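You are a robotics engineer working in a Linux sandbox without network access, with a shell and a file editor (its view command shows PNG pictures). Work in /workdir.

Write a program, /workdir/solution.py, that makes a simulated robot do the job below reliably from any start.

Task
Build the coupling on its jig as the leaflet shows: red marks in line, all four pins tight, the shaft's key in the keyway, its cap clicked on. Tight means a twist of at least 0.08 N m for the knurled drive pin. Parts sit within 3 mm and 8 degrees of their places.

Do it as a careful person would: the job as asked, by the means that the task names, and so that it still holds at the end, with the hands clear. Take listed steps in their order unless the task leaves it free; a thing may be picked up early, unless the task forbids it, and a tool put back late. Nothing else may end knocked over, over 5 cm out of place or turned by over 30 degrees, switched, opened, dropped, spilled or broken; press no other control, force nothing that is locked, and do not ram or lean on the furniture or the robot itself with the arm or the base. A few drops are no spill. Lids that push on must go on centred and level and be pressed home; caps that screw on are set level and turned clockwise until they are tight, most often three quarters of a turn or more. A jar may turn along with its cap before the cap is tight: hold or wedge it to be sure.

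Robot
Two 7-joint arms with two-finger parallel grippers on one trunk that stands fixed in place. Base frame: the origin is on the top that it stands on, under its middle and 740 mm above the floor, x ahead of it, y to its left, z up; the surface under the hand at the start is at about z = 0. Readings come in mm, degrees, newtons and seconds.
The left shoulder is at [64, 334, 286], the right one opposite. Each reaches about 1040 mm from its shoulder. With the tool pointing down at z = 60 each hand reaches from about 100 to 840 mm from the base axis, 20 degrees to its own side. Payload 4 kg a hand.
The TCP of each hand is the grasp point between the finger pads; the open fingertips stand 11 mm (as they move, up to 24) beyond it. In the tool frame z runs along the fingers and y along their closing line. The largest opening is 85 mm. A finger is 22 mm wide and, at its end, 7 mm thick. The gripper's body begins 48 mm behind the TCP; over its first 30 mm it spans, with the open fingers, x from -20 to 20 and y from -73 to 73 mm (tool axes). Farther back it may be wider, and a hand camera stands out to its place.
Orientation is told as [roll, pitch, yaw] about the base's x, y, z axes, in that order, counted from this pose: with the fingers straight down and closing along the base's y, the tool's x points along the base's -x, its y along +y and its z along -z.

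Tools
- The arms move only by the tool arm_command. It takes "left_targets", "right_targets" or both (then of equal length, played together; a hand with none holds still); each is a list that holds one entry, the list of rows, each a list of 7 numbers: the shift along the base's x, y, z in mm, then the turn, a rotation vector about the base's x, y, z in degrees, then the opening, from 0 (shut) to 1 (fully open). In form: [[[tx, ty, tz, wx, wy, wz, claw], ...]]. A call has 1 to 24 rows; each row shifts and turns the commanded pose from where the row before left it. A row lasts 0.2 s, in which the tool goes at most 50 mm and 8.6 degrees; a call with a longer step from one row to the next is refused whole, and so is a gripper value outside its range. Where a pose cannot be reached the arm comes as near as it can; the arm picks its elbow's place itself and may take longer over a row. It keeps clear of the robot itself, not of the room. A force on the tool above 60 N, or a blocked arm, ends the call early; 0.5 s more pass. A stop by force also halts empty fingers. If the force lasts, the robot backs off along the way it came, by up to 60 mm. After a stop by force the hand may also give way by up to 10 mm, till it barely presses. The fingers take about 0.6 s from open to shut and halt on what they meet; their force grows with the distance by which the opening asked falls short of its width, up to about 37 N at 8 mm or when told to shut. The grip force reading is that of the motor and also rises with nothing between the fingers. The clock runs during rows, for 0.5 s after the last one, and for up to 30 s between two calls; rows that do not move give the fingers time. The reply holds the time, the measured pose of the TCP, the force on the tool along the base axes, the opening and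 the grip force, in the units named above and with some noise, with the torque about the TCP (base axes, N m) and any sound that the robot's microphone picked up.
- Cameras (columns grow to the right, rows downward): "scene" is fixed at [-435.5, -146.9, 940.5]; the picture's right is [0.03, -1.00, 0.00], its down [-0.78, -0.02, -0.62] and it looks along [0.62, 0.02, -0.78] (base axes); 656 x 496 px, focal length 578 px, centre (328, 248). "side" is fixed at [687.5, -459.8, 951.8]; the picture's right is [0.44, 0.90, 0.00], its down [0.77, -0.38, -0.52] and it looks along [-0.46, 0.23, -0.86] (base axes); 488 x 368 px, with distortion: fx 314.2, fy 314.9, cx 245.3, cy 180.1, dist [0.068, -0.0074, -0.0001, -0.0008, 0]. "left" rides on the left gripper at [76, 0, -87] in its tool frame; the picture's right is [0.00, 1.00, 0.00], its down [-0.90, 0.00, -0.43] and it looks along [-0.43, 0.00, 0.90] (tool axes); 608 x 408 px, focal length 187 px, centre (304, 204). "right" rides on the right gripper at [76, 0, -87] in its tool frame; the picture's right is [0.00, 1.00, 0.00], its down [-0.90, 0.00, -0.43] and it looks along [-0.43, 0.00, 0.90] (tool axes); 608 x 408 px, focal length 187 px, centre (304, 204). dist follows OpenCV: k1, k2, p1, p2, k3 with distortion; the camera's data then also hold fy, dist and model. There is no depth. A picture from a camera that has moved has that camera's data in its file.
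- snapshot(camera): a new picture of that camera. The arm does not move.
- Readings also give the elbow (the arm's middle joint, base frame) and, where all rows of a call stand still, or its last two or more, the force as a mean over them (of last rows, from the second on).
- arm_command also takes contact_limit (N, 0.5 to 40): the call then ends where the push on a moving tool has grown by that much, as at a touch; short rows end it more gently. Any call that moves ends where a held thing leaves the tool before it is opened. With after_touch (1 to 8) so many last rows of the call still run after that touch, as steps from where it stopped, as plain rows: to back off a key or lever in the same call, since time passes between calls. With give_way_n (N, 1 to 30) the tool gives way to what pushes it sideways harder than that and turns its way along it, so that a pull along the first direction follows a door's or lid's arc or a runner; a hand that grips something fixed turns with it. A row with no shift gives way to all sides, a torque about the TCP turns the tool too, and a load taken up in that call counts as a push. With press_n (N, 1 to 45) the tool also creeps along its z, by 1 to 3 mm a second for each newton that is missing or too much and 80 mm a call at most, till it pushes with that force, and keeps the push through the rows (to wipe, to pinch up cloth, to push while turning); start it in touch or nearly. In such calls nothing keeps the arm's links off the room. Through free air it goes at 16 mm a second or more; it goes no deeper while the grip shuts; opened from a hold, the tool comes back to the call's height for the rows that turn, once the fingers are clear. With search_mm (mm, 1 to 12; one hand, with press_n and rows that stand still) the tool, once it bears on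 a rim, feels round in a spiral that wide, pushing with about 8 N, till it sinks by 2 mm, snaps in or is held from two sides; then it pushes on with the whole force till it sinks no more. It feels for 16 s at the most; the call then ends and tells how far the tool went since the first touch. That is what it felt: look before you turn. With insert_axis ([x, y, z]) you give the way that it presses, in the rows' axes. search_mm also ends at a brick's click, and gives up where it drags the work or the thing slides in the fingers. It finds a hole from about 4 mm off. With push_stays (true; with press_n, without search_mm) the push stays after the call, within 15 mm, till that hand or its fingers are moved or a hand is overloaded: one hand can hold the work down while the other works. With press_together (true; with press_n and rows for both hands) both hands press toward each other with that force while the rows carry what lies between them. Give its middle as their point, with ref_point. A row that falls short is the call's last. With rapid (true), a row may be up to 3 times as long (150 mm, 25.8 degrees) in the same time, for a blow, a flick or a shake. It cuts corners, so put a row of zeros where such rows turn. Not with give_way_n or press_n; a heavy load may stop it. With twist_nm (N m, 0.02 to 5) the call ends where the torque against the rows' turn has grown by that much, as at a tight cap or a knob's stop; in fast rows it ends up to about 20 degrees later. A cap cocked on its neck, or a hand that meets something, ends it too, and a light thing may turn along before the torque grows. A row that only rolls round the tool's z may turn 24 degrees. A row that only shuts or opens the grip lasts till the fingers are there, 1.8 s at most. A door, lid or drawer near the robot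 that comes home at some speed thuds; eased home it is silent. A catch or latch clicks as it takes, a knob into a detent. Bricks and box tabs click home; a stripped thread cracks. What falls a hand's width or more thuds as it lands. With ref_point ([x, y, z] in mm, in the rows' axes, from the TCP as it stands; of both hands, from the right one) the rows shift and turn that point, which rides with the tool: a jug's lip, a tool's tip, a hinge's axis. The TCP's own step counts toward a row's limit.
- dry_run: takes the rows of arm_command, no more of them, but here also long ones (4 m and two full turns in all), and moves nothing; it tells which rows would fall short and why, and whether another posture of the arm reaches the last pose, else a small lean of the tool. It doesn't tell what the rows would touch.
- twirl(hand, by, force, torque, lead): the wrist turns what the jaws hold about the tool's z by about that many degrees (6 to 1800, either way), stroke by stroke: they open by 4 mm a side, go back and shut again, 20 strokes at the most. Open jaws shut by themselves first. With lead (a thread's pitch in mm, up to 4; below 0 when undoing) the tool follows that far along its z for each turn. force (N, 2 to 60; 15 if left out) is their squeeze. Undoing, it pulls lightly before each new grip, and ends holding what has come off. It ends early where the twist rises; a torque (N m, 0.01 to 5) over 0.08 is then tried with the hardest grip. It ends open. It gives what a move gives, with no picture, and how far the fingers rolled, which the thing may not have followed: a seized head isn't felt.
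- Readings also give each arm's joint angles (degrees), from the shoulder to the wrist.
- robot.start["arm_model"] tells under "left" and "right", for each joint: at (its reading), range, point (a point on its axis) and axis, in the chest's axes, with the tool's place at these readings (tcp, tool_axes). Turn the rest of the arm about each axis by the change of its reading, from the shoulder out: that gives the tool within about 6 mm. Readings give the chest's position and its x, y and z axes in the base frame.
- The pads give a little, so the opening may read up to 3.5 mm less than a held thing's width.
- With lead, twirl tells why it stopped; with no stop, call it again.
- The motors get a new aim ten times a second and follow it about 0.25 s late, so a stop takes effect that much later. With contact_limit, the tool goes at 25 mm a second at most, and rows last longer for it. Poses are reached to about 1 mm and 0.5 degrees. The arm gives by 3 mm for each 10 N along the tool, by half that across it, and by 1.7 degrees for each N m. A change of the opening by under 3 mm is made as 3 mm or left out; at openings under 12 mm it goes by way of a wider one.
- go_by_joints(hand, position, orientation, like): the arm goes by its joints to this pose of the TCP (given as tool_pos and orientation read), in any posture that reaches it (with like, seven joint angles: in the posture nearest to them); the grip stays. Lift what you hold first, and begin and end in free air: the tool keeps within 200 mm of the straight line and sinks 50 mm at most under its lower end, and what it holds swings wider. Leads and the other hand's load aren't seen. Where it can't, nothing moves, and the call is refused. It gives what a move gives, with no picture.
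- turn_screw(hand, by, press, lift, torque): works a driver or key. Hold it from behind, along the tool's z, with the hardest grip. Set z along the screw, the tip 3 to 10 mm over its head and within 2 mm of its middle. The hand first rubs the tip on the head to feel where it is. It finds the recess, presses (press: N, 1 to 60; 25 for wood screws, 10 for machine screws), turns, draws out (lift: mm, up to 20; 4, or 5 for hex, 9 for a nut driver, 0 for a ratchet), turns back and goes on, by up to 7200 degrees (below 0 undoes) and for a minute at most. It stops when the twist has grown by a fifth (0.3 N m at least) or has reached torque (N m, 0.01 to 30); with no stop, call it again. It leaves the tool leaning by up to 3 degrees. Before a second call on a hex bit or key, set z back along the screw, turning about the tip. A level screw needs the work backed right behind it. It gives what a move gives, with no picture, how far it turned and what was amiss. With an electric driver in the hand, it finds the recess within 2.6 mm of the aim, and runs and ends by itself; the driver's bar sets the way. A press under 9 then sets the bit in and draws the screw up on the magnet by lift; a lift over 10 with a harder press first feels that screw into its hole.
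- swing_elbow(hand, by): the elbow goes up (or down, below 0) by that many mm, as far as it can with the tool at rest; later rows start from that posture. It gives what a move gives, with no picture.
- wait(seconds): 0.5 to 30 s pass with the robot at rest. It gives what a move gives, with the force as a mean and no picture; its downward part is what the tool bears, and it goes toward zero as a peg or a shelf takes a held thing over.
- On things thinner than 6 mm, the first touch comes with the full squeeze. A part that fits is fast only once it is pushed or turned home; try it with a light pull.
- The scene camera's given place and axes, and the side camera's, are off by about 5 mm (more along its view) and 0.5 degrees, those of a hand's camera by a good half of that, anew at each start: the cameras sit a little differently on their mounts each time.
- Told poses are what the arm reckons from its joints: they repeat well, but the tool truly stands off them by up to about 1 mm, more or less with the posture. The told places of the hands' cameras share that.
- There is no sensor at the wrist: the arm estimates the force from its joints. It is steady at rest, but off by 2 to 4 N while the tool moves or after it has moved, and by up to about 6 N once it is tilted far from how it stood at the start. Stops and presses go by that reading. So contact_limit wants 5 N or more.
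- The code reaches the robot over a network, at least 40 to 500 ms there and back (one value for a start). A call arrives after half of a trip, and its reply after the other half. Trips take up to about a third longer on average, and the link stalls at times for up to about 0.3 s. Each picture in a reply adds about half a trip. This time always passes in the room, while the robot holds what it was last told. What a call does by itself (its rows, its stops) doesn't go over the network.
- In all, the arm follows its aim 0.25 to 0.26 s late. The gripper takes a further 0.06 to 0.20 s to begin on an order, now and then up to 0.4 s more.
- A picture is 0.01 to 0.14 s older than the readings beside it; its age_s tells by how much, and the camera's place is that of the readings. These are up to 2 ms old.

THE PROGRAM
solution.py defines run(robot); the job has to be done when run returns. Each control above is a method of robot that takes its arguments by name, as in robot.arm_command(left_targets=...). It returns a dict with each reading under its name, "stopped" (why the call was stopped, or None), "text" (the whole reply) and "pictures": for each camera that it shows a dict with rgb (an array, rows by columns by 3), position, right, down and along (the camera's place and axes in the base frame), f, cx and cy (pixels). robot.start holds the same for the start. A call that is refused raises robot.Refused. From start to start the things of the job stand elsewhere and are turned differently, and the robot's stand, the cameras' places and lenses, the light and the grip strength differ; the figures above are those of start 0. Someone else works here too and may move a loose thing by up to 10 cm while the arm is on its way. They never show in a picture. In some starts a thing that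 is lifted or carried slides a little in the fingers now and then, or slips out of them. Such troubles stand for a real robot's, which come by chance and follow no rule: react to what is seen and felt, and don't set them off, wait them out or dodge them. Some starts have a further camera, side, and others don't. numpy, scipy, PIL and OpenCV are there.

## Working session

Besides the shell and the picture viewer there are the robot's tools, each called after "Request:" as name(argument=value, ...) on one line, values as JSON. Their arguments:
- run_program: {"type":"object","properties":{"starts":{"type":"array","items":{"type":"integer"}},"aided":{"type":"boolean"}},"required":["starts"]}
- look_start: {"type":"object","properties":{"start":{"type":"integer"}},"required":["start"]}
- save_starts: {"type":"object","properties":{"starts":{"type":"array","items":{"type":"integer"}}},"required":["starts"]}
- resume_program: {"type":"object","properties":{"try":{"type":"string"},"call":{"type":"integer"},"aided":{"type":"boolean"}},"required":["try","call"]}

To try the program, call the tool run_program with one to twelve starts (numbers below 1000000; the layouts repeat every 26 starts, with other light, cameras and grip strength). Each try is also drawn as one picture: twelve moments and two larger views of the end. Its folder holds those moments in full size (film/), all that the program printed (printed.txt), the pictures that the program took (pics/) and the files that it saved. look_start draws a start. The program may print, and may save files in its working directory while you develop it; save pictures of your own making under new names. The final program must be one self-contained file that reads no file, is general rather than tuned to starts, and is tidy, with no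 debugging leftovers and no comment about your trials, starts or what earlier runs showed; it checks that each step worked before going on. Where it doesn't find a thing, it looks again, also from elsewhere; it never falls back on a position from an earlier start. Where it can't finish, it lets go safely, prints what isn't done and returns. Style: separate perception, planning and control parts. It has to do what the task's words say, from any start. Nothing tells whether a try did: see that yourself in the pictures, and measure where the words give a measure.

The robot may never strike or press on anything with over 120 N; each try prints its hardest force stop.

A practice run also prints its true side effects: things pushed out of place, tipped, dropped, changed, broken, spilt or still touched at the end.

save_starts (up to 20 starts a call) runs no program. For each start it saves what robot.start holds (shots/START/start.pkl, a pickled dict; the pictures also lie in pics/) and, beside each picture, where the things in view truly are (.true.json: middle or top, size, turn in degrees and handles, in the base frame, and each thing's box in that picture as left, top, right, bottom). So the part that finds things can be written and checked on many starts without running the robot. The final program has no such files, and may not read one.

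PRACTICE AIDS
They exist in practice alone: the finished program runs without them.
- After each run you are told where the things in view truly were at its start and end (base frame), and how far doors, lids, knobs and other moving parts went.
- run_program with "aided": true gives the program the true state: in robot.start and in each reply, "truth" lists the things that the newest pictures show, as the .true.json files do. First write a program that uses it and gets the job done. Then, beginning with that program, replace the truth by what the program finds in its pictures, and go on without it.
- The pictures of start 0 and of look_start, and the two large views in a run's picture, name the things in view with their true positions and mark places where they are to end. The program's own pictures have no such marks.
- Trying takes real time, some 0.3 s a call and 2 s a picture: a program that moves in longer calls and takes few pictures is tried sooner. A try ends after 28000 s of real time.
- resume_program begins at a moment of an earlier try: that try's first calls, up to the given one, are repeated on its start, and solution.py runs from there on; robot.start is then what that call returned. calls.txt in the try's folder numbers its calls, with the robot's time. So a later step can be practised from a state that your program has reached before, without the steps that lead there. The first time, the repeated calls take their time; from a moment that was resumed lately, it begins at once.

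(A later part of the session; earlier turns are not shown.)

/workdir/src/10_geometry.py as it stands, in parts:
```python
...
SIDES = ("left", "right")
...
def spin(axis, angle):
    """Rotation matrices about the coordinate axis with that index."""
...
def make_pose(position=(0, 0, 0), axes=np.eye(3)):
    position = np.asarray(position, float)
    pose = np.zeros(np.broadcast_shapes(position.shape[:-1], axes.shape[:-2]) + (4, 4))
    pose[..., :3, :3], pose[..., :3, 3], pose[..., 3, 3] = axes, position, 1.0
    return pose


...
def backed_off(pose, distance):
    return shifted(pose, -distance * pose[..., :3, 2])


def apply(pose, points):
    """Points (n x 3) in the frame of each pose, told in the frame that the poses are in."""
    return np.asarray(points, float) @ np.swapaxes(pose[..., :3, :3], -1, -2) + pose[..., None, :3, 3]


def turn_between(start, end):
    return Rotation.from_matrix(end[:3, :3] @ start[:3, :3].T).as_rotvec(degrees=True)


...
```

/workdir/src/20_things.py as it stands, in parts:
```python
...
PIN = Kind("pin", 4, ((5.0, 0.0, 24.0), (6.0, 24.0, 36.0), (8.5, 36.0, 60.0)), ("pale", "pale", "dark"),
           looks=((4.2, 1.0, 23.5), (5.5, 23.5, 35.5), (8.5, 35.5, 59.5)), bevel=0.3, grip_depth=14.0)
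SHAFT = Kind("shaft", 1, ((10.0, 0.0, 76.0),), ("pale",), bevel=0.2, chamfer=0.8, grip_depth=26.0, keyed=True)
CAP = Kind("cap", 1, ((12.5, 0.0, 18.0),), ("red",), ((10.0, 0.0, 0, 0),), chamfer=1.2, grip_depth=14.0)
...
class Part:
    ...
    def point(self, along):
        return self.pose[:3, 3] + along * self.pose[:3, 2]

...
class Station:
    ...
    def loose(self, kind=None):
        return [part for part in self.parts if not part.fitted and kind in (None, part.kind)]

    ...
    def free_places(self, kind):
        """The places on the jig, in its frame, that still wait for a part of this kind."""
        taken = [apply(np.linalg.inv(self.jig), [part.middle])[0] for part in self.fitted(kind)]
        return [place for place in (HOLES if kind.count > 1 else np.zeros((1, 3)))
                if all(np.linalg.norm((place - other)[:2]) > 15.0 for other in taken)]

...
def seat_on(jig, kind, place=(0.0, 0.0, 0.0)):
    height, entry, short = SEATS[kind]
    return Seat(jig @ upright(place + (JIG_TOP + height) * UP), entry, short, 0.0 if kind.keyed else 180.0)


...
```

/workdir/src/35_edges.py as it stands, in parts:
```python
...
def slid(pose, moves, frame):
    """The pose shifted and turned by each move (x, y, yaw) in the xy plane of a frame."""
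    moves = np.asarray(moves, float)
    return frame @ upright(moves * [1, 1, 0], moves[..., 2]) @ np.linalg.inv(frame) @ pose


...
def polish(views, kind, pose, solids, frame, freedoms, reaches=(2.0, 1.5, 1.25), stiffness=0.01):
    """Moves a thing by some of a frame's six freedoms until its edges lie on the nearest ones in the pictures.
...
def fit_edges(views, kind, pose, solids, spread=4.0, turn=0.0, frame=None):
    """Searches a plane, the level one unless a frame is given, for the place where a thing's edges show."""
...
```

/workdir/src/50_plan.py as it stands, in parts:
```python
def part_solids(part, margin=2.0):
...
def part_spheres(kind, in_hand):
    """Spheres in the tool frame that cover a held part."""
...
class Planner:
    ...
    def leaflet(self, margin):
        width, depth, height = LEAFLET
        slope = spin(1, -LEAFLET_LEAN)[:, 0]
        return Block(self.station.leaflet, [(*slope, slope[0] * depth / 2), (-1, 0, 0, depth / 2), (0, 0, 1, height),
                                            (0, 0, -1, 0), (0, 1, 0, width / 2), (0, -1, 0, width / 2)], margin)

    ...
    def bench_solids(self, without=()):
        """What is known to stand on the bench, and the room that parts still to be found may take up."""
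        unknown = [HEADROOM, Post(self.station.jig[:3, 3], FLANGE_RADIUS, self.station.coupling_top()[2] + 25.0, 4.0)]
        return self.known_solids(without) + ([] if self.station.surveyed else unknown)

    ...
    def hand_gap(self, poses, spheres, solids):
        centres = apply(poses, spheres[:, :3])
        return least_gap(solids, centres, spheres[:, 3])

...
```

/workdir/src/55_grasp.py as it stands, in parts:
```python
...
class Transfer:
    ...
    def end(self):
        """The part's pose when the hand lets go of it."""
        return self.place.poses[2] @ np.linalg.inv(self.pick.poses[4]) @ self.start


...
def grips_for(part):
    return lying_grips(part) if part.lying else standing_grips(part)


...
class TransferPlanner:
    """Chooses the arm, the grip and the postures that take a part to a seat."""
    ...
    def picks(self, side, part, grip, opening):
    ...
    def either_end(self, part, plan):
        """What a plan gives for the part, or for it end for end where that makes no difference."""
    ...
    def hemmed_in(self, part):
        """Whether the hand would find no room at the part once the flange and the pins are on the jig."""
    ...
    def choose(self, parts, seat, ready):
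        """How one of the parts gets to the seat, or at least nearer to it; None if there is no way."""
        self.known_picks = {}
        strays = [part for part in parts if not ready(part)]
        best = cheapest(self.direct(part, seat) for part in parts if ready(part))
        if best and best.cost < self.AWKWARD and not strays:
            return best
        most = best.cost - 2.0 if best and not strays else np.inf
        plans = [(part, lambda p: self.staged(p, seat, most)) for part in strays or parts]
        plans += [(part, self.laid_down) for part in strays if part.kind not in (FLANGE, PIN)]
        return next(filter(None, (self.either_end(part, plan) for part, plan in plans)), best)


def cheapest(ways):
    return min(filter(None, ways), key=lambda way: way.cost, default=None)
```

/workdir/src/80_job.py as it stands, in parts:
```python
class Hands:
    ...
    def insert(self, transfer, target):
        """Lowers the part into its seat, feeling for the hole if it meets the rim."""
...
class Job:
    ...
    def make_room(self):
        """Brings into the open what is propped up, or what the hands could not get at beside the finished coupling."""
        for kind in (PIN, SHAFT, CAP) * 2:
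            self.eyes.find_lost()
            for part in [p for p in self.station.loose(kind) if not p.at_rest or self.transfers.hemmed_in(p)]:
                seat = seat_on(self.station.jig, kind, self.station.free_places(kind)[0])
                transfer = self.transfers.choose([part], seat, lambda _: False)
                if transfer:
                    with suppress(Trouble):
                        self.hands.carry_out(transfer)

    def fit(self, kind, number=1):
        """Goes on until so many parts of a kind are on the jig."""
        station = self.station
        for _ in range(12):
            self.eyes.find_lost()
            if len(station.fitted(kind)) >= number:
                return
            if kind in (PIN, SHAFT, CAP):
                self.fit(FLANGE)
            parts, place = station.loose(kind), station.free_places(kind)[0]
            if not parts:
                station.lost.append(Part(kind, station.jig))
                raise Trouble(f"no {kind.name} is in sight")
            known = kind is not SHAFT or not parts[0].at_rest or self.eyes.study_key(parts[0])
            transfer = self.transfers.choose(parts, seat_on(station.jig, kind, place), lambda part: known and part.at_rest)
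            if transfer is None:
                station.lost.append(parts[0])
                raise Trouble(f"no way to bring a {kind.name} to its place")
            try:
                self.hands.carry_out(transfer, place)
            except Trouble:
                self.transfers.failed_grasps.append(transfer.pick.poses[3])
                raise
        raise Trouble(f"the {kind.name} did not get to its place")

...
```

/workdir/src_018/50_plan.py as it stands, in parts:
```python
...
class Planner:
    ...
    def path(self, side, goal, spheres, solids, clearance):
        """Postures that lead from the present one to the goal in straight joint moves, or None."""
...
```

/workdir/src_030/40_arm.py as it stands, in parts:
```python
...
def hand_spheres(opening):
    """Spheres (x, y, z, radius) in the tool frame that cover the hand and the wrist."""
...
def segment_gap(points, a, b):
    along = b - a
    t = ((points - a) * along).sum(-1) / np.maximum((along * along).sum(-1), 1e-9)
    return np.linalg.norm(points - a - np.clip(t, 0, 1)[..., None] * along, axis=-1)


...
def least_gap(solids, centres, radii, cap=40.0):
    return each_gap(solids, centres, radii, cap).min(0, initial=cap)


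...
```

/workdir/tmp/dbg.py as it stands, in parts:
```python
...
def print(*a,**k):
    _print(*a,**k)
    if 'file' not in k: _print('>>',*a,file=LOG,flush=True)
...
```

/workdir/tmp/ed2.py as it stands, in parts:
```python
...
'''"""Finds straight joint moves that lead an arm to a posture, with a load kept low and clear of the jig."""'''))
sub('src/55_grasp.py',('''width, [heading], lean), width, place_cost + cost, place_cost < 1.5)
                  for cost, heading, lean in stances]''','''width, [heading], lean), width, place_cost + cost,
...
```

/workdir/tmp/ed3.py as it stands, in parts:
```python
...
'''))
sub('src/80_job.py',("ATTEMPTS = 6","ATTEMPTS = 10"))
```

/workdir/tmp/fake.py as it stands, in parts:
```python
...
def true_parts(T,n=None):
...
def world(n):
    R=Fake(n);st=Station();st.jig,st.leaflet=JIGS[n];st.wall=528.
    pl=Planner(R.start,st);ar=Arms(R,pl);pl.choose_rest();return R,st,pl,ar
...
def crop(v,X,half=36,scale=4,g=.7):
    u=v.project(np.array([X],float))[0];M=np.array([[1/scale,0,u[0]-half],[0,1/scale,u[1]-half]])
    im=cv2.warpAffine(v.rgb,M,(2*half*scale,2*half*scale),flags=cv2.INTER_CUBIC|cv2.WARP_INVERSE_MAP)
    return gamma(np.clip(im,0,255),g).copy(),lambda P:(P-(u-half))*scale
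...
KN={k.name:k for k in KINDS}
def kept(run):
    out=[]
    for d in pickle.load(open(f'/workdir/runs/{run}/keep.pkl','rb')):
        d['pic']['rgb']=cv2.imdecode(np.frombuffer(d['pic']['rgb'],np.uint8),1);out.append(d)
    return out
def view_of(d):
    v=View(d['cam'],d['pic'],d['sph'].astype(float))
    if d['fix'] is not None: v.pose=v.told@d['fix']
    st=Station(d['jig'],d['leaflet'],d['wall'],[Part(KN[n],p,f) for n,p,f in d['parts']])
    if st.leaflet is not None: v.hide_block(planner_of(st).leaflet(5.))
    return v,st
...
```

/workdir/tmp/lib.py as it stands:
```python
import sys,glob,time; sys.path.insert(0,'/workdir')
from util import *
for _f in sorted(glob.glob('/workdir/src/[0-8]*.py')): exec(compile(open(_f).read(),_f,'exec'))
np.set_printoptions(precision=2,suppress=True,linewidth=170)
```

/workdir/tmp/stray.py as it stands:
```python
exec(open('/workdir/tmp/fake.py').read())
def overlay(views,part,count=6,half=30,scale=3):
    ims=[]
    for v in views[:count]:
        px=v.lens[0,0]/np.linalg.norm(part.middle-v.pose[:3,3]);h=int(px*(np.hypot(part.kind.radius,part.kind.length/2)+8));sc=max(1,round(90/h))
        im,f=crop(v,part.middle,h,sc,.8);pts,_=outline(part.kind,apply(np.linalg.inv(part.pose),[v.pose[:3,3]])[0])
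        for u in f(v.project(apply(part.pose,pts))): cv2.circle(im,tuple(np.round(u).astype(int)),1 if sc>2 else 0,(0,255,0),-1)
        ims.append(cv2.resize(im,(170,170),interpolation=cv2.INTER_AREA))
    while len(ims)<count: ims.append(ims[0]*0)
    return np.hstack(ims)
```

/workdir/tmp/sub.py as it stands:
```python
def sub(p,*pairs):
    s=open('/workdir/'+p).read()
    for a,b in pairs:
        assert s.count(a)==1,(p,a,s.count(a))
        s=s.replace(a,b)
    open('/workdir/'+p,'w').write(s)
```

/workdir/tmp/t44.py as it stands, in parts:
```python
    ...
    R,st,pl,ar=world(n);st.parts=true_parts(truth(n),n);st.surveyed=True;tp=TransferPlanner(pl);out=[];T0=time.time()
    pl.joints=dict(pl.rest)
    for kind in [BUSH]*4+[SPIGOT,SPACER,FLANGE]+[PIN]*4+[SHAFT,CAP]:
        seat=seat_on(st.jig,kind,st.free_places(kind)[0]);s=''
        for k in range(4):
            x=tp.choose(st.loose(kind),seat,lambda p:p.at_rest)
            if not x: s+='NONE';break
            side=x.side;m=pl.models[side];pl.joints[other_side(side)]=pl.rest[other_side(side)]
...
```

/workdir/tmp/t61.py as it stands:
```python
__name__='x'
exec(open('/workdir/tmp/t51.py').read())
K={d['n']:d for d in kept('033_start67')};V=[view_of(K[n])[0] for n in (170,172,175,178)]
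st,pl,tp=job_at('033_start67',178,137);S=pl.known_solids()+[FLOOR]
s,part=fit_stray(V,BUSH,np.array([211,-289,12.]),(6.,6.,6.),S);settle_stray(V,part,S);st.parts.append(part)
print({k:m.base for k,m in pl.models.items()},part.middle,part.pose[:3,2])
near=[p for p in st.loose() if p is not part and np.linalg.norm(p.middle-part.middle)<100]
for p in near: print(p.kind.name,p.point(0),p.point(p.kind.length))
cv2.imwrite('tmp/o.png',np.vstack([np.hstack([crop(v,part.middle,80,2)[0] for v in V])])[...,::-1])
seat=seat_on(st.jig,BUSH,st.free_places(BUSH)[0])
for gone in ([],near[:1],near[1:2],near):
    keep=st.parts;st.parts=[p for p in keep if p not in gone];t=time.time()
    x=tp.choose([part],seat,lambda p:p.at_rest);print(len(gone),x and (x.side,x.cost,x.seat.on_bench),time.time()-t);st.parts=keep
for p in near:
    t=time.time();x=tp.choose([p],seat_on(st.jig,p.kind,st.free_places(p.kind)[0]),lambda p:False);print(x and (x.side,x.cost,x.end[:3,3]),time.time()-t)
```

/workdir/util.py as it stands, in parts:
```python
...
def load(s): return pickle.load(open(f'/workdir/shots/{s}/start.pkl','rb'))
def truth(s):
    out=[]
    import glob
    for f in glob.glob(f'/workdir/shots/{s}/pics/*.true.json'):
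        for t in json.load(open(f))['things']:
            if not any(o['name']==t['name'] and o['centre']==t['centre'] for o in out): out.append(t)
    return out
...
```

View /workdir/tmp/o.png

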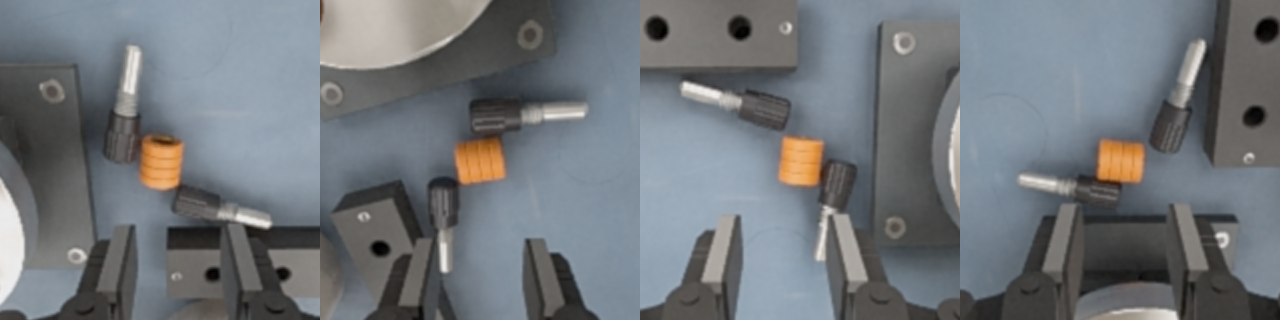

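```bash
cd /workdir && python3 - <<'E'
import sys; sys.path.insert(0,'tmp')
from sub import sub
sub('src/55_grasp.py',
("""        return next(filter(None, (self.either_end(part, plan) for part, plan in plans)), best)
""","""        return next(filter(None, (self.either_end(part, plan) for part, plan in plans)), best)

    def aside(self, part):
        \"\"\"A transfer that brings a part into the open, or None.\"\"\"
        seat = seat_on(self.station.jig, part.kind, self.station.free_places(part.kind)[0])
        return self.choose([part], seat, lambda _: False)

    def clearing(self, part):
        \"\"\"A transfer that takes away another loose part which is in the hand's way to this one, or None.\"\"\"
        def gap(other):
            return least_gap(part_solids(other), part_spheres(part.kind, part.pose)[None, :, :3], part.kind.radius)[0]

        neighbours = sorted((other for other in self.station.loose() if other is not part and gap(other) < 35.0), key=gap)
        return next(filter(None, map(self.aside, neighbours)), None)
"""))
sub('src/80_job.py',
("""                seat = seat_on(self.station.jig, kind, self.station.free_places(kind)[0])
                transfer = self.transfers.choose([part], seat, lambda _: False)
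""","""                transfer = self.transfers.aside(part)
"""),
("""            if transfer is None:
                station.lost.append(parts[0])""","""            transfer = transfer or self.transfers.clearing(parts[0])
            if transfer is None:
                station.lost.append(parts[0])"""))
E
cat >> tmp/t61.py <<'E'
x=tp.clearing(part);print('clearing',x.part.kind.name,x.part.middle,x.end[:3,3])
E
sed -i 's/^for gone in (.*/for gone in ():/' tmp/t61.py; python3 tmp/t61.py | tail -1
sed -n '/STEP put in the shaft/,$p' runs/033_start68/log.txt | grep -v look_from | cut -c1-190 | awk '/go_by/{if(!/stopped/ && !hold) next} /TRANSFER/{hold=1} /^>>/{hold=0} {print}' | head -50; grep -h "  seat " runs/03[123]*/log.txt | awk '{print $2,$3,$4}' | sort | awk '{a[$1" "$3]=a[$1" "$3]" "$2} END{for(k in a) print k,a[k]}' | cut -c1-330
```

```text
clearing pin [ 242.34 -275.49    8.5 ] [327.71 -16.47   8.5 ]
STEP put in the shaft, key in the keyway after call 549
   551 look left confirm
     refine shaft 0.74 no truth
   553 look left confirm
     refine shaft 0.58 no truth
   555 look left confirm
     refine shaft 0.65 no truth
TRANSFER shaft [ 230.5 -146.4   38. ] left  0 0 20.0 40.0 1.5 [70.2 36.3  0.  88.8  0.  54.8 13.8] [  65.2   53.6    0.    42.5    0.    83.9 -117.7]
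   556 1834.9 set_opening arm_c l  [246.5, -117.2, 134.1] [1.4, -0.3, 0.6] 40.0 
   557 1841.7 <genexpr> go_by l  [230.5, -146.0, 134.0] [1.5, -0.8, -3.0] 40.0 
   558 look left confirm
     refine shaft 0.74 no truth
   559 1843.3 move arm_c l  [230.4, -146.3, 104.6] [0.4, 0.2, -2.5] 40.0 
   560 1845.8 move arm_c l {'contact_limit': 7.0} [231.6, -146.4, 74.0] [2.2, -2.0, 0.0] 40.0 
   561 1847.0 move arm_c l  [230.2, -145.8, 74.5] [2.7, -0.9, -1.4] 40.0 
   562 1848.4 set_opening arm_c l  [230.6, -145.9, 74.6] [3.0, -1.2, -1.4] 19.6 
   563 1857.6 move arm_c l  [230.3, -145.5, 94.4] [2.7, -0.7, -3.9] 19.6 
   564 1861.5 <genexpr> go_by l  [285.9, -117.6, 95.9] [0.9, -0.4, -0.2] 19.6 
   565 1865.2 <genexpr> go_by l  [396.1, -124.0, 96.1] [-2.5, -2.9, 1.3] 19.6 
   566 1867.0 <genexpr> go_by l  [398.2, -170.9, 192.3] [2.2, -0.1, -3.6] 19.6 
   567 1868.5 <genexpr> go_by l  [331.8, -261.3, 191.9] [2.7, 1.4, -3.4] 19.6 
   568 look left see_coupling
     in hand no truth base [ 331.9 -261.4] -137.2
   569 1870.2 move arm_c l {'contact_limit': 7.0} [330.9, -262.4, 191.1] [2.2, 0.6, -2.4] 19.6 ['stopped in row 4 (left hand): the force on the tool changed by as much as was asked; the c']
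   570 1871.9 move arm_c l {'contact_limit': 11.0} [333.0, -260.6, 180.8] [4.5, -1.4, -4.1] 19.6 
   571 1873.1 move arm_c l  [330.7, -261.2, 182.1] [3.1, 0.8, -3.2] 19.6 
   572 1876.8 move arm_c l {'contact_limit': 6.0} [329.3, -262.9, 156.7] [2.8, -0.7, -3.0] 19.6 ['stopped in row 16 (left hand): the force on the tool changed by as much as was asked; the ']
   573 1878.2 move arm_c l {'contact_limit': 10.0} [332.1, -261.7, 155.5] [2.0, -3.4, 0.7] 19.6 
   574 1880.3 set_opening arm_c l  [332.3, -261.2, 155.9] [2.0, -1.5, -3.0] 28.9 
   575 1881.9 move arm_c l  [332.1, -261.2, 204.1] [2.7, -2.3, -2.3] 28.9 
   576 1885.3 <genexpr> go_by l  [331.9, -261.7, 266.3] [1.9, 1.4, -2.8] 28.9 
   578 1890.5 <genexpr> go_by l  [332.0, -233.6, 262.5] [0.0, -0.5, -1.6] 28.9 
   580 1904.3 <genexpr> go_by l  [303.5, -261.9, 262.2] [2.7, -0.2, -0.7] 28.9 
   582 1909.4 <genexpr> go_by l  [331.4, -262.0, 265.9] [2.5, -1.0, -1.9] 28.9 
     seat shaft 0.23 False no truth
>> put in the shaft, key in the keyway: the shaft does not show in its seat
     seat shaft 0.19 False no truth
     spots [array([ 384.4, -166.9,    0. ]), array([ 342.4, -340.9,    0. ]), array([ 153.4, -151.9,    0. ])]
     stray shaft at [ 384.4 -166.9   26. ] [607, 609, 612, 614] sure 0.39 [ 372.7 -168.5   10.4] no truth 5s
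     refine shaft 0.56 no truth
>> The shaft was found again.
TRANSFER shaft [ 372.7 -168.4   10. ] right stage 0 0 20.0 40.0 5.6 [ -0.9  33.5 -36.5 115.8  30.5  40.3 125.3] [ 31.   33.    0.  119.2   0.   27.9  73.8]
   615 2009.8 set_opening arm_c r  [-221.1, -567.3, 447.2] [1.3, -0.1, -0.9] 40.0 
   616 2012.3 <genexpr> go_by l  [368.4, 61.1, 366.4] [1.2, -2.7, -2.6] 28.9 
   617 2014.8 <genexpr> go_by l  [189.9, 268.5, 447.9] [0.7, -0.2, -2.7] 28.9 
   618 2018.9 <genexpr> go_by r  [246.8, -701.4, 246.8] [0.7, 0.0, -1.3] 40.0 
   619 2021.2 <genexpr> go_by r  [438.1, -477.4, 158.7] [1.1, -1.2, 0.2] 40.0 
   620 2023.5 <genexpr> go_by r  [402.6, -168.6, 91.0] [1.5, -0.5, 0.6] 40.0 
   621 look right confirm
     refine shaft 0.66 no truth
bush False  0.25 0.25 0.27 0.28 0.28 0.29 0.30 0.30 0.32 0.32 0.33
shaft True  0.49 0.51 0.52 0.52 0.53 0.55 0.55 0.55 0.57 0.58 0.58 0.59 0.59 0.59 0.61
shaft False  0.19 0.23 0.25
cap True  0.68 0.69 0.69 0.72 0.73 0.73 0.75 0.75 0.76 0.77 0.78 0.80 0.81 0.82 0.82
spigot False  0.16 0.22
spacer True  0.64 0.64 0.65 0.67 0.68 0.69 0.69 0.71 0.72 0.72 0.72 0.73 0.74 0.74 0.74 0.76
bush True  0.52 0.53 0.55 0.56 0.56 0.56 0.57 0.58 0.58 0.58 0.58 0.59 0.60 0.60 0.60 0.60 0.60 0.61 0.61 0.62 0.62 0.62 0.62 0.62 0.63 0.63 0.63 0.64 0.64 0.64 0.64 0.65 0.65 0.65 0.65 0.65 0.65 0.65 0.66 0.66 0.66 0.66 0.66 0.67 0.67 0.67 0.67 0.68 0.68 0.68 0.68 0.68 0.68 0.68 0.69 0.69 0.69 0.69 0.69 0.69 0.70 0.70 0.71 0.71
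spigot True  0.42 0.44 0.45 0.46 0.47 0.49 0.51 0.51 0.51 0.52 0.52 0.53 0.53 0.54 0.59 0.64
pin False  0.15 0.17 0.19
pin True  0.44 0.52 0.52 0.52 0.53 0.53 0.53 0.54 0.54 0.54 0.54 0.54 0.54 0.55 0.56 0.56 0.56 0.57 0.57 0.57 0.58 0.58 0.58 0.58 0.58 0.59 0.59 0.59 0.59 0.60 0.60 0.60 0.60 0.60 0.61 0.61 0.61 0.62 0.62 0.63 0.63 0.63 0.63 0.63 0.63 0.63 0.64 0.64 0.64 0.64 0.65 0.65 0.66 0.66 0.67 0.67 0.67 0.68 0.68 0.68 0.68 0.68 0.68 0.73
flange True  0.64 0.64 0.66 0.66 0.67 0.67 0.68 0.69 0.69 0.70 0.70 0.70 0.70 0.70 0.71 0.72
```

```bash
cd /workdir && cat > tmp/t62.py <<'E'
exec(open('/workdir/tmp/fake.py').read())
K={d['n']:d for d in kept('033_start68')}
ims=[]
last=[n for n in K if K[n]['by']=='see_coupling'][-2]
for n in (558,568,577,last):
    v,st=view_of(K[n]);X=apply(K[n]['tool'],[(0,0,25)])[0];ims.append(crop(v,X,80,2,.8)[0])
cv2.imwrite('tmp/o.png',np.hstack(ims)[...,::-1])
E
python3 tmp/t62.py
```

```text
(no output)
```

View /workdir/tmp/o.png

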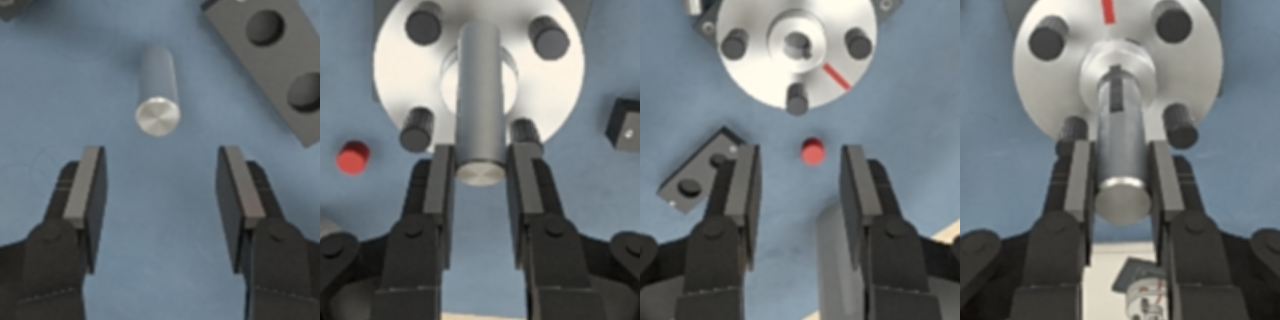

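```bash
cd /workdir && cat > tmp/t63.py <<'E'
exec(open('/workdir/tmp/stray.py').read())
def held_cases(run):
    D=kept(run);out=[]
    for i,d in enumerate(D):
        if d['by']!='see_coupling': continue
        c=D[i-1]
        if c['by']!='confirm': continue
        g=backed_off(c['tool'],-60.)
        P=[Part(KN[n],p) for n,p,f in c['parts'] if not f]
        part=min(P,key=lambda p:segment_gap(apply(g,[(0,0,15)]),p.point(0),p.point(p.kind.length))[0])
        hold=np.linalg.inv(g)@part.pose
        n=len(part_spheres(part.kind,hold));d=dict(d);d['sph0']=d['sph']
        c2=apply(np.linalg.inv(d['tool']),d['sph'][:,:3]);L=part_spheres(part.kind,hold)
        keep=~(np.linalg.norm(c2[:,None]-L[None,:,:3],axis=-1).min(1)<6)|~np.isin(np.round(d['sph'][:,3],2),np.round(np.float32(L[:,3]),2))
        d['sph']=d['sph'][keep];out.append((run,d,part.kind,hold,n-(~keep).sum()))
    return out
if __name__=='__main__':
    import os
    C=[c for r in sorted(glob.glob('runs/03[0123]_*')) if os.path.exists(r+'/keep.pkl') for c in held_cases(r[5:])]
    pickle.dump([(r,d,k.name,h) for r,d,k,h,m in C],open('tmp/held.pkl','wb'));print(len(C),[m for *_,m in C if m])
E
python3 tmp/t63.py; grep -h "did not go in\|slipped in\|does not show\|did not click\|did not get hold\|not seem" runs/03[0-3]*/printed.txt | sed 's/.*: //' | sort | uniq -c
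```

```text
298 []
      1 the bush slipped in the fingers
      6 the cap did not click
      1 the flange did not go in
      1 the flange slipped in the fingers
      2 the hand did not get hold of the bush
      2 the hand did not get hold of the pin
      2 the hand did not get hold of the shaft
      1 the hand did not get hold of the spacer
      1 the hand did not get hold of the spigot
      1 the pin slipped in the fingers
      1 the shaft does not show in its seat
      1 the shaft slipped in the fingers
      1 the spigot slipped in the fingers
```

```bash
cd /workdir && cat > tmp/t64.py <<'E'
exec(open('/workdir/tmp/stray.py').read())
C=pickle.load(open('tmp/held.pkl','rb'))
def in_hand(view,kind,tool,hold):
    pose=tool@hold
    grip=tool@make_pose((0,0,15.))
    frame=make_pose(grip[:3,3],tool[:3,:3]@spin(0,90.))   # xy: the plane between the jaws
    s0,p0=polish([view],kind,pose,[],frame,[0,1,2],(1.5,1.25),0.3)
    best=(0,pose)
    for turn in np.arange(-30,31,10.):
        s,p=fit_edges([view],kind,slid(pose,(0,0,turn),frame),[],8.,5.,frame)
        if s>best[0]: best=s,p
    return s0,p0,*best
rows={}
for r,d,k,h in C:
    v,st=view_of(d);kind=KN[k];t=time.time()
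    s0,p0,s,p=in_hand(v,kind,d['tool'],h);H=np.linalg.inv(d['tool'])@p;H0=np.linalg.inv(d['tool'])@p0
    rows.setdefault(k,[]).append((r,d['n'],s0,s,(H0-h)[:3,3],(H-h)[:3,3],turn_between(h,H)[1],p0,p))
pickle.dump(rows,open('tmp/held_fit.pkl','wb'))
for k,R in rows.items():
    print(k,len(R),'s0',np.percentile([x[2] for x in R],[0,10,50,90]),'foot',np.percentile([x[4] for x in R],[10,50,90],axis=0).ravel())
    for x in R:
        if x[3]>x[2]+0.12 or x[2]<0.3: print('   ',x[0],x[1],'%.2f %.2f'%x[2:4],x[5],round(x[6]))
E
timeout 560 python3 tmp/t64.py | cut -c1-150 | head -120
```

```text
bush 95 s0 [0.24 0.43 0.59 0.74] foot [-1.39 -0.65 -0.89 -0.14 -0.02  0.51  1.    0.51  2.15]
    030_start29 115 0.48 0.63 [ 0.52  0.   -0.88] -2
    030_start29 141 0.60 0.79 [ 0.68  0.   -1.73] -2
    030_start39 66 0.42 0.54 [-10.08  -0.    -1.16] -26
    030_start43 95 0.52 0.73 [-0.63  0.    0.95] -3
    030_start46 92 0.55 0.73 [ 2.62 -0.   -4.88] -4
    030_start46 142 0.50 0.68 [ 0.62 -0.    0.07] 3
    030_start48 112 0.32 0.55 [4.45 0.   0.24] 26
    031_start52 109 0.57 0.70 [-0.24  0.    1.37] -1
    031_start58 68 0.57 0.78 [-1.91 -0.   -0.61] -3
    031_start63 69 0.65 0.80 [-0.26  0.   -2.24] -3
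    031_start63 120 0.41 0.62 [-20.32  -0.    17.63] -19
    031_start66 80 0.52 0.70 [ 0.12  0.   -0.36] 3
    031_start73 101 0.53 0.78 [-0.94  0.    4.32] 13
    031_start73 154 0.60 0.79 [ 2.39 -0.   -5.6 ] -5
    032_start53 69 0.51 0.63 [-14.31  -0.    12.36] -14
    032_start57 70 0.27 0.64 [0.79 0.   0.2 ] -3
    032_start57 98 0.45 0.69 [-0.15 -0.    1.64] -2
    032_start57 125 0.48 0.69 [-1.05  0.    5.5 ] 14
    032_start57 149 0.54 0.73 [-1.09 -0.    1.98] -2
    032_start60 71 0.35 0.72 [-1.28  0.   -2.44] -2
    032_start62 72 0.53 0.82 [-1.13  0.    3.01] -2
    032_start65 67 0.45 0.65 [0.19 0.   1.61] -2
    032_start65 268 0.56 0.71 [-14.01   0.    10.58] -14
    033_start56 70 0.43 0.76 [-0.6   0.    5.72] 14
    033_start56 134 0.56 0.73 [-1.65  0.    1.96] -2
    033_start56 210 0.45 0.69 [ 0.26 -0.    1.65] -1
    033_start59 143 0.51 0.76 [-0.35 -0.    2.9 ] -1
    033_start61 94 0.53 0.73 [-0.67 -0.    5.46] 15
    033_start61 119 0.24 0.61 [-9.54 -0.    9.72] -12
    033_start64 142 0.39 0.72 [ 1.91 -0.   -1.44] -6
    033_start67 124 0.38 0.58 [-16.03  -0.     7.82] -18
    033_start68 69 0.57 0.72 [ 2.09  0.   -4.04] -3
spigot 22 s0 [0.4  0.57 0.66 0.77] foot [-1.13 -0.55 -1.02 -0.12 -0.04 -0.29  1.05  0.61  0.6 ]
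    030_start29 161 0.77 1.00 [-0.35 -0.    1.14] 3
    030_start43 198 0.59 0.73 [-34.85  -0.     7.88] -36
    030_start46 163 0.50 0.69 [ 0.88 -0.    2.62] 4
    031_start54 336 0.57 0.69 [-1.33 -0.    1.92] 4
    031_start66 189 0.59 0.79 [-21.34   0.     6.31] -20
    032_start57 180 0.57 0.90 [-1.15  0.    1.66] 3
    032_start65 319 0.40 0.55 [-20.06  -0.    -5.3 ] -34
    033_start59 213 0.61 0.87 [-1.97  0.    2.15] 4
    033_start61 194 0.73 1.00 [-28.16  -0.     0.2 ] -35
    033_start68 178 0.73 0.95 [-2.85  0.    3.16] 4
spacer 22 s0 [0.38 0.48 0.59 0.7 ] foot [-1.58 -0.5  -0.38 -0.58  0.11  0.54  0.34  0.93  1.74]
    030_start33 222 0.52 0.68 [-1.85 -0.   -0.28] 2
    030_start48 264 0.43 0.67 [-1.16 -0.    0.35] 1
    033_start61 229 0.47 0.68 [-0.59 -0.   -1.48] 1
flange 23 s0 [0.16 0.35 0.56 0.61] foot [-0.55 -0.37 -0.37 -0.05  0.11  0.21  0.68  0.8   0.67]
    030_start29 251 0.22 0.50 [ 0.07 -0.    4.02] -1
    032_start55 230 0.16 0.64 [2.18 0.   7.25] 0
    032_start60 230 0.42 0.56 [-1.9  -0.    0.34] 0
pin 88 s0 [0.2  0.27 0.43 0.58] foot [-1.17 -0.56 -2.2   0.29 -0.02 -0.16  1.67  0.63  1.65]
    030_start29 306 0.42 0.70 [-3.28 -0.   16.71] 22
    030_start29 353 0.40 0.56 [ 6.97  0.   -5.33] 3
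    030_start29 401 0.37 0.51 [ 1.57 -0.   -7.42] -7
    030_start33 405 0.29 0.52 [ 1.65  0.   -0.46] -4
    030_start39 237 0.53 0.67 [ 0.9   0.   -1.99] -8
    030_start39 286 0.47 0.70 [ 1.97  0.   -3.99] 1
    030_start43 383 0.43 0.71 [0.35 0.   2.49] -3
    030_start43 472 0.38 0.57 [-2.04  0.    1.29] -11
    030_start46 314 0.46 0.61 [ 1.01 -0.   -2.4 ] -8
    030_start48 316 0.48 0.61 [-1.19  0.    0.43] -10
    030_start48 349 0.40 0.61 [ 1.46 -0.    3.7 ] -6
    031_start52 342 0.27 0.57 [ 3.82 -0.    0.48] 8
    031_start54 421 0.49 0.64 [ 3.95  0.   -5.29] 3
    031_start54 453 0.34 0.48 [ 3.25  0.   -2.38] 2
    031_start54 531 0.22 0.62 [ 3.61  0.   -1.8 ] -6
    031_start58 288 0.31 0.58 [ 2.09 -0.    3.14] -5
    031_start58 332 0.34 0.48 [-4.44  0.    5.75] -10
    031_start63 282 0.43 0.56 [-2.56 -0.    2.5 ] -10
    031_start63 312 0.22 0.50 [  4.65   0.   -14.9 ] -9
    031_start73 327 0.38 0.65 [ 1.92 -0.   -2.68] -8
    031_start73 354 0.41 0.60 [ 3.04  0.   -2.24] -2
    032_start55 313 0.42 0.57 [-2.49 -0.   14.98] 23
    032_start55 430 0.22 0.87 [ 3.32 -0.   27.99] 30
    032_start57 258 0.34 0.60 [-2.55  0.    8.41] -7
    032_start57 322 0.27 0.48 [-13.34  -0.    14.29] -21
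    032_start57 367 0.25 0.39 [2.22 0.   3.91] -5
    032_start60 257 0.52 0.68 [-1.21  0.    1.84] -11
    032_start60 311 0.46 0.58 [-0.32 -0.    3.18] -11
    032_start60 356 0.27 0.50 [ 3.78  0.   -4.  ] -7
    032_start62 411 0.43 0.58 [-0.41  0.    1.35] -3
    032_start65 403 0.42 0.59 [ 3.53 -0.   -5.65] -8
    032_start65 430 0.35 0.48 [0.68 0.   2.2 ] -12
    032_start65 482 0.20 0.59 [-3.    0.   13.91] 21
    033_start59 295 0.25 0.50 [ 1.79 -0.    6.74] -6
    033_start59 324 0.34 0.59 [1.12 0.   1.94] -6
    033_start59 369 0.28 0.48 [-0.14  0.    6.52] -7
    033_start61 313 0.39 0.61 [ 4.4   0.   -7.71] -8
    033_start61 341 0.53 0.67 [2.2  0.   1.59] -1
    033_start61 384 0.42 0.56 [-3.01  0.    9.61] -6
    033_start64 253 0.34 0.59 [4.25 0.   0.47] 13
    033_start64 281 0.33 0.67 [ 2.77 -0.   -4.73] -6
    033_start68 261 0.41 0.57 [0.97 0.   2.51] 3
    033_start68 318 0.29 0.44 [ -4.83   0.   -20.44] -28
    033_start68 358 0.26 0.47 [ 0.92 -0.    2.43] -9
shaft 22 s0 [0.17 0.35 0.68 0.76] foot [-0.29 -0.47 -1.96  0.8   0.06 -0.7   1.81  0.61  0.53]
    030_start39 549 0.68 0.86 [-1.61 -0.    3.76] 2
    030_start43 691 0.17 0.40 [-21.2    0.    33.44] -6
    032_start65 741 0.57 0.70 [6.04 0.   4.25] 7
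    033_start56 705 0.33 0.62 [-44.95   0.   -15.9 ] -35
    033_start68 568 0.29 0.55 [32.64 -0.    6.27] 34
    033_start68 671 0.46 0.71 [ 4.66 -0.    6.02] 7
cap 26 s0 [0.41 0.58 0.73 0.93] foot [-0.39 -0.9  -2.39  0.62 -0.06 -0.8   1.35  0.43  0.65]
    031_start63 643 0.73 0.87 [0.3  0.   3.64] 8
    032_start55 667 0.41 0.73 [ 4.51 -0.   -7.77] 6
    032_start57 621 0.41 0.86 [ 6.21  0.   -5.77] 8
    032_start65 768 0.63 0.93 [ 1.78 -0.   -1.69] 7
```

```bash
cd /workdir && grep -c "did not click" runs/03[0-3]*/printed.txt | grep -v ":0"; grep -h "did not get hold" -H runs/03[0-3]*/printed.txt | cut -c1-120; cat tmp/t44a.txt tmp/t44b.txt | grep "^1[0-2]\|^2[3-5]"; python3 - <<'E'
import sys; sys.path.insert(0,'/workdir/tmp')
from sub import sub
sub('tmp/t44.py',("""    pl.joints=dict(pl.rest)
""","""    pl.joints=dict(pl.rest)
    for kind in (PIN,SHAFT,CAP)*2:
        for part in [p for p in st.loose(kind) if not p.at_rest or tp.hemmed_in(p)]:
            x=tp.aside(part);out.append('room:'+kind.name+('' if x else 'NONE'))
            if x: part.pose=x.end
"""),("""            if not x: s+='NONE';break""","""            x=x or tp.clearing(st.loose(kind)[0])
            if not x: s+='NONE';break"""))
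E
python3 tmp/t44.py 5
```

```text
runs/030_start43/printed.txt:6
runs/030_start43/printed.txt:put in bush 2: the hand did not get hold of the bush
runs/030_start46/printed.txt:put in the shaft, key in the keyway: the hand did not get hold of the shaft
runs/031_start52/printed.txt:put in bush 3: the hand did not get hold of the bush
runs/031_start73/printed.txt:put in the shaft, key in the keyway: the hand did not get hold of the shaft
runs/032_start53/printed.txt:put in the spigot: the hand did not get hold of the spigot
runs/032_start57/printed.txt:put in pin 3: the hand did not get hold of the pin
runs/032_start65/printed.txt:put in pin 3: the hand did not get hold of the pin
runs/033_start61/printed.txt:put on the spacer: the hand did not get hold of the spacer
10 109s bus:l2/3 bus:l1/3 bus:l1/5 bus:r2/4 spi:l1/2 spa:l3/3 fla:r5/3 pin:r1/4 pin:r3/4 pin:r2/3>r2/4 pin:l2/2>l1/4 sha:l2/3 cap:l2/3
11 132s bus:r3/2 bus:r1/4 bus:r1/3 bus:r2/2 spi:r1/2 spa:r1/3 fla:l2/3 pin:l2/4 pin:l2/5 pin:r3/1>l3/4 pin:r4/4>l5/4 sha:l2/3>r2/3 cap:r2/4
12 123s bus:l2/2 bus:r2/3 bus:r1/3 bus:r1/3 spi:l1/5 spa:l1/4 fla:r4/3 pin:r2/5 pin:r2/5 pin:r1/4 pin:r2/4 sha:l3/4 cap:l2/3
23 108s bus:l2/2 bus:l1/2 bus:r2/3 bus:r1/3 spi:l2/4 spa:l1/2 fla:r6/5 pin:r2/4>r1/5 pin:r2/5 pin:r1/4 pin:l1/1>l1/5 sha:l2/3 cap:l2/3
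24 134s bus:l4/3 bus:l1/3 bus:r2/3 bus:l2/4>r3/3 spi:r1/3 spa:l2/4 fla:l2/3 pin:r4/5>r2/2>l5/4 pin:l1/4 pin:l1/4 pin:r2/3 sha:r3/3 cap:r4/4
25 141s bus:l1/3 bus:r2/3 bus:r1/4 bus:r2/2 spi:l1/3 spa:l1/2 fla:r5/4 pin:r1/4 pin:r2/6 pin:l2/3 pin:r2/3>l1/4 sha:l3/4 cap:l2/4
5 108s room:pinNONE room:pinNONE bus:l2/5 bus:r2/4 bus:r1/4 bus:r1/3 spi:l2/2 spa:l1/2 fla:l1/3 pin:r2/3 pin:r1/5 pin:l3/3 pin:NONE sha:l3/3 cap:l2/3
```

```bash
cd /workdir && cat > tmp/t65.py <<'E'
exec(open('/workdir/tmp/fake.py').read())
n=5
R,st,pl,ar=world(n);st.parts=true_parts(truth(n),n);st.surveyed=True;tp=TransferPlanner(pl);pl.joints=dict(pl.rest)
for part in st.loose(PIN):
    print(part.point(0),part.point(60),round(part.tilt),'in leaflet',apply(np.linalg.inv(st.leaflet),[part.point(0),part.point(60)])[:,:2].ravel().round(),'in jig',apply(np.linalg.inv(st.jig),[part.point(0),part.point(60)])[:,:2].ravel().round(),tp.hemmed_in(part))
    if tp.hemmed_in(part) or not part.at_rest:
        for g in grips_for(part):
            H=hand_spheres(min(85,g.width+7))
            h=[round(float(pl.hand_gap(g.poses,H,S)[0])) for S in ([pl.leaflet(0.)],pl.bench_solids([part]))]
            r=[len(tp.picks(side,part,g,min(85,g.width+7))) for side in SIDES]
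            if h[0]>0 and h[1]>-3 or any(r): print(g.width,round(g.cost,1),h,r,end='; ')
E
python3 tmp/t65.py; grep "TRANSFER pin\|^>>" runs/032_start57/log.txt runs/0[23]*_start{5,31}/log.txt | cut -c1-150
```

```text
[ 545.43 -358.79    8.5 ] [ 594.57 -393.21    8.5 ] 90 in leaflet [169. 158. 157. 217.] in jig [-88. 222. -99. 281.] False
[ 454.81 -270.32    8.5 ] [ 509.19 -295.68    8.5 ] 90 in leaflet [174.  32. 152.  87.] in jig [ -84.   96. -106.  152.] False
[ 393.32 -436.81    8.5 ] [ 418.68 -491.19    8.5 ] 90 in leaflet [333. 110. 352. 167.] in jig [ 76. 173.  95. 229.] True
17.0 2.0 [40, -2] [0, 0]; 17.0 2.6 [40, -2] [0, 0]; 17.0 3.0 [40, -2] [0, 0]; 17.0 3.0 [40, -2] [0, 0]; 17.0 2.0 [40, -2] [0, 0]; 17.0 2.2 [40, -2] [0, 0]; 17.0 2.5 [40, -1] [0, 0]; 17.0 2.6 [40, -2] [0, 0]; 17.0 2.8 [40, -2] [0, 0]; 17.0 3.0 [40, -2] [0, 0]; 17.0 3.6 [40, -2] [0, 0]; 17.0 4.0 [40, -2] [0, 0]; 17.0 4.0 [40, -1] [0, 0]; [ 560.28 -469.98    8.5 ] [ 521.72 -424.02    8.5 ] 90 in leaflet [235. 249. 231. 189.] in jig [-21. 312. -25. 253.] False
runs/032_start57/log.txt:TRANSFER pin [ 480.3 -282.6    8.5] right  22 -68 17.0 37.0 3.0 [-15.4  52.2 -25.4  77.3   9.8  73.7 146.8] [-46.5  46.8   0.
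runs/032_start57/log.txt:TRANSFER pin [ 540.2 -449.6    8.5] right  35 -55 17.0 37.0 3.2 [  12.3   35.8    0.   124.5   82.5   32.3 -144.3] [-20.8  54
runs/032_start57/log.txt:TRANSFER pin [ 569.5 -376.6    8.5] right  22 -68 17.0 37.0 3.0 [-20.3  63.  -22.4  50.8   9.6  88.3 149.7] [ 64.6  49.9   0.
runs/032_start57/log.txt:>> put in pin 3: the hand did not get hold of the pin
runs/032_start57/log.txt:TRANSFER pin [ 405.5 -464.1    8.5] right  45 -45 17.0 24.0 5.1 [-53.8  62.9 -22.6  69.5  -3.8  88.4 146.6] [ 22.   45.3 -28.
runs/032_start57/log.txt:TRANSFER pin [ 571.1 -377.9    8.5] right stage 22 22 17.0 37.0 3.9 [-18.9  39.  -32.2 111.6  69.   35.9 -97.9] [  38.4   38.
runs/032_start57/log.txt:>> put in pin 4: the pin is not where it was
runs/032_start57/log.txt:>> The pin was found again.
runs/032_start57/log.txt:TRANSFER pin [ 505.6 -300.     8.5] right  22 -68 17.0 37.0 3.3 [-10.2  47.7   0.   81.2 -15.3  68.7 146.8] [ 77.4  45.2   0.
runs/032_start57/log.txt:>> The coupling is built.
runs/026_start31/log.txt:>> put on the flange, red marks in line: INJECTED drop at [ 332. -262.  111.] tilt 0 from jig 0
runs/026_start31/log.txt:>> The flange was found again.
runs/026_start31/log.txt:TRANSFER pin [ 481.6 -281.8    8.5] right  22 -68 17.0 37.0 3.0 [-15.5  52.3 -25.3  77.1   9.6  73.7 146.3] [-46.   46.9   0.
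runs/026_start31/log.txt:>> put in pin 1: INJECTED drop at [ 477. -286.   28.] tilt 92 from jig 146
runs/026_start31/log.txt:>> The pin was found again.
runs/026_start31/log.txt:TRANSFER pin [ 472.  -297.3    8.5] right  45 -45 17.0 37.0 2.8 [-19.2  70.  -21.3  50.9  -1.1 101.  149.6] [-31.3  32.2   0.
runs/026_start31/log.txt:TRANSFER pin [ 570.4 -375.4    8.5] right  -18 72 17.0 37.0 3.3 [-11.2  57.2   0.   57.9  -6.9  81.6 -20.5] [-28.   62.8 -22.
runs/026_start31/log.txt:TRANSFER pin [ 542.2 -447.5    8.5] left  45 -45 17.0 37.0 2.6 [ 50.7  65.4 -22.1  63.1  74.7  19.6 -64. ] [ 74.7  32.2   0. 
runs/026_start31/log.txt:TRANSFER pin [ 406.8 -463.2    8.5] right  55 -35 17.0 29.0 4.7 [-54.7  71.2 -21.1  59.2  -8.1  98.9 147.5] [  9.1  30.6   0.
runs/026_start31/log.txt:>> put in the shaft, key in the keyway: INJECTED drop at [ 420. -342.   88.] tilt 0 from jig 119
runs/026_start31/log.txt:>> The shaft was found again.
runs/026_start31/log.txt:>> put in the shaft, key in the keyway: INJECTED drop at [ 463. -312.   50.] tilt 46 from jig 140
runs/026_start31/log.txt:>> The shaft was found again.
runs/026_start31/log.txt:>> The coupling is built.grep: runs/0[23]*_start5/log.txt: No such file or directory
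```

```bash
cd /workdir && grep -c "no way\|no clear way" runs/0[23]*/printed.txt | grep -v ":0"; for r in runs/02[4-9]* runs/030*; do echo -n "${r#runs/}:$(grep -c INJECTED $r/printed.txt):$(tail -1 $r/printed.txt | cut -c1-28) | "; done; sed -i 's/^n=5/n=5;JIGS[5]=(pickle.load(open("runs\/032_start57\/state_"+sorted([f.split("_")[-1] for f in glob.glob("runs\/032_start57\/state_*")],key=lambda s:int(s[:-4]))[3],"rb"))["station"][0],JIGS[5][1])/' tmp/t65.py; python3 tmp/t65.py | cut -c1-700
```

```text
runs/020_start12/printed.txt:4
runs/020_start13/printed.txt:4
runs/020_start9/printed.txt:2
runs/024_start3/printed.txt:1
runs/024_start6/printed.txt:1
runs/025_start38/printed.txt:5
runs/031_start73/printed.txt:2
runs/033_start67/printed.txt:9
024_start17:0:The coupling is built. | 024_start2:0:The coupling is built. | 024_start24:0:The coupling is built. | 024_start25:0:The coupling is built. | 024_start3:0:Not done: put in the shaft,  | 024_start6:0:The coupling is built. | 025_start27:1:Not done: put in the spigot; | 025_start3:3:Not done: put in the spigot; | 025_start30:2:Not done: put in the spigot; | 025_start34:0:Not done: put in bush 4; put | 025_start38:1:Not done: put on the flange, | 025_start42:4:The coupling is built. | 026_start27:1:Not done: put in the spigot; | 026_start30:4:The coupling is built. | 026_start31:4:The coupling is built. | 026_start35:4:The coupling is built. | 026_start38:0:The coupling is built. | 026_start46:3:Not done: tighten pin 2; tig | 027_start46:0:right [('keyed shaft', [119. | 028_start17:0:right [('keyed shaft', [291. | 029_start46:0:right [('keyed shaft', [119. | 030_start29:0:The coupling is built. | 030_start33:0:The coupling is built. | 030_start39:0:The coupling is built. | 030_start43:0:Not done: click on the cap | 030_start46:0:The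 coupling is built. | 030_start48:0:The coupling is built. | [ 545.43 -358.79    8.5 ] [ 594.57 -393.21    8.5 ] 90 in leaflet [169. 158. 157. 217.] in jig [-83. 219. -94. 278.] False
[ 454.81 -270.32    8.5 ] [ 509.19 -295.68    8.5 ] 90 in leaflet [174.  32. 152.  87.] in jig [ -81.   92. -102.  149.] False
[ 393.32 -436.81    8.5 ] [ 418.68 -491.19    8.5 ] 90 in leaflet [333. 110. 352. 167.] in jig [ 80. 167. 100. 224.] False
[ 560.28 -469.98    8.5 ] [ 521.72 -424.02    8.5 ] 90 in leaflet [235. 249. 231. 189.] in jig [-16. 308. -21. 249.] False
```

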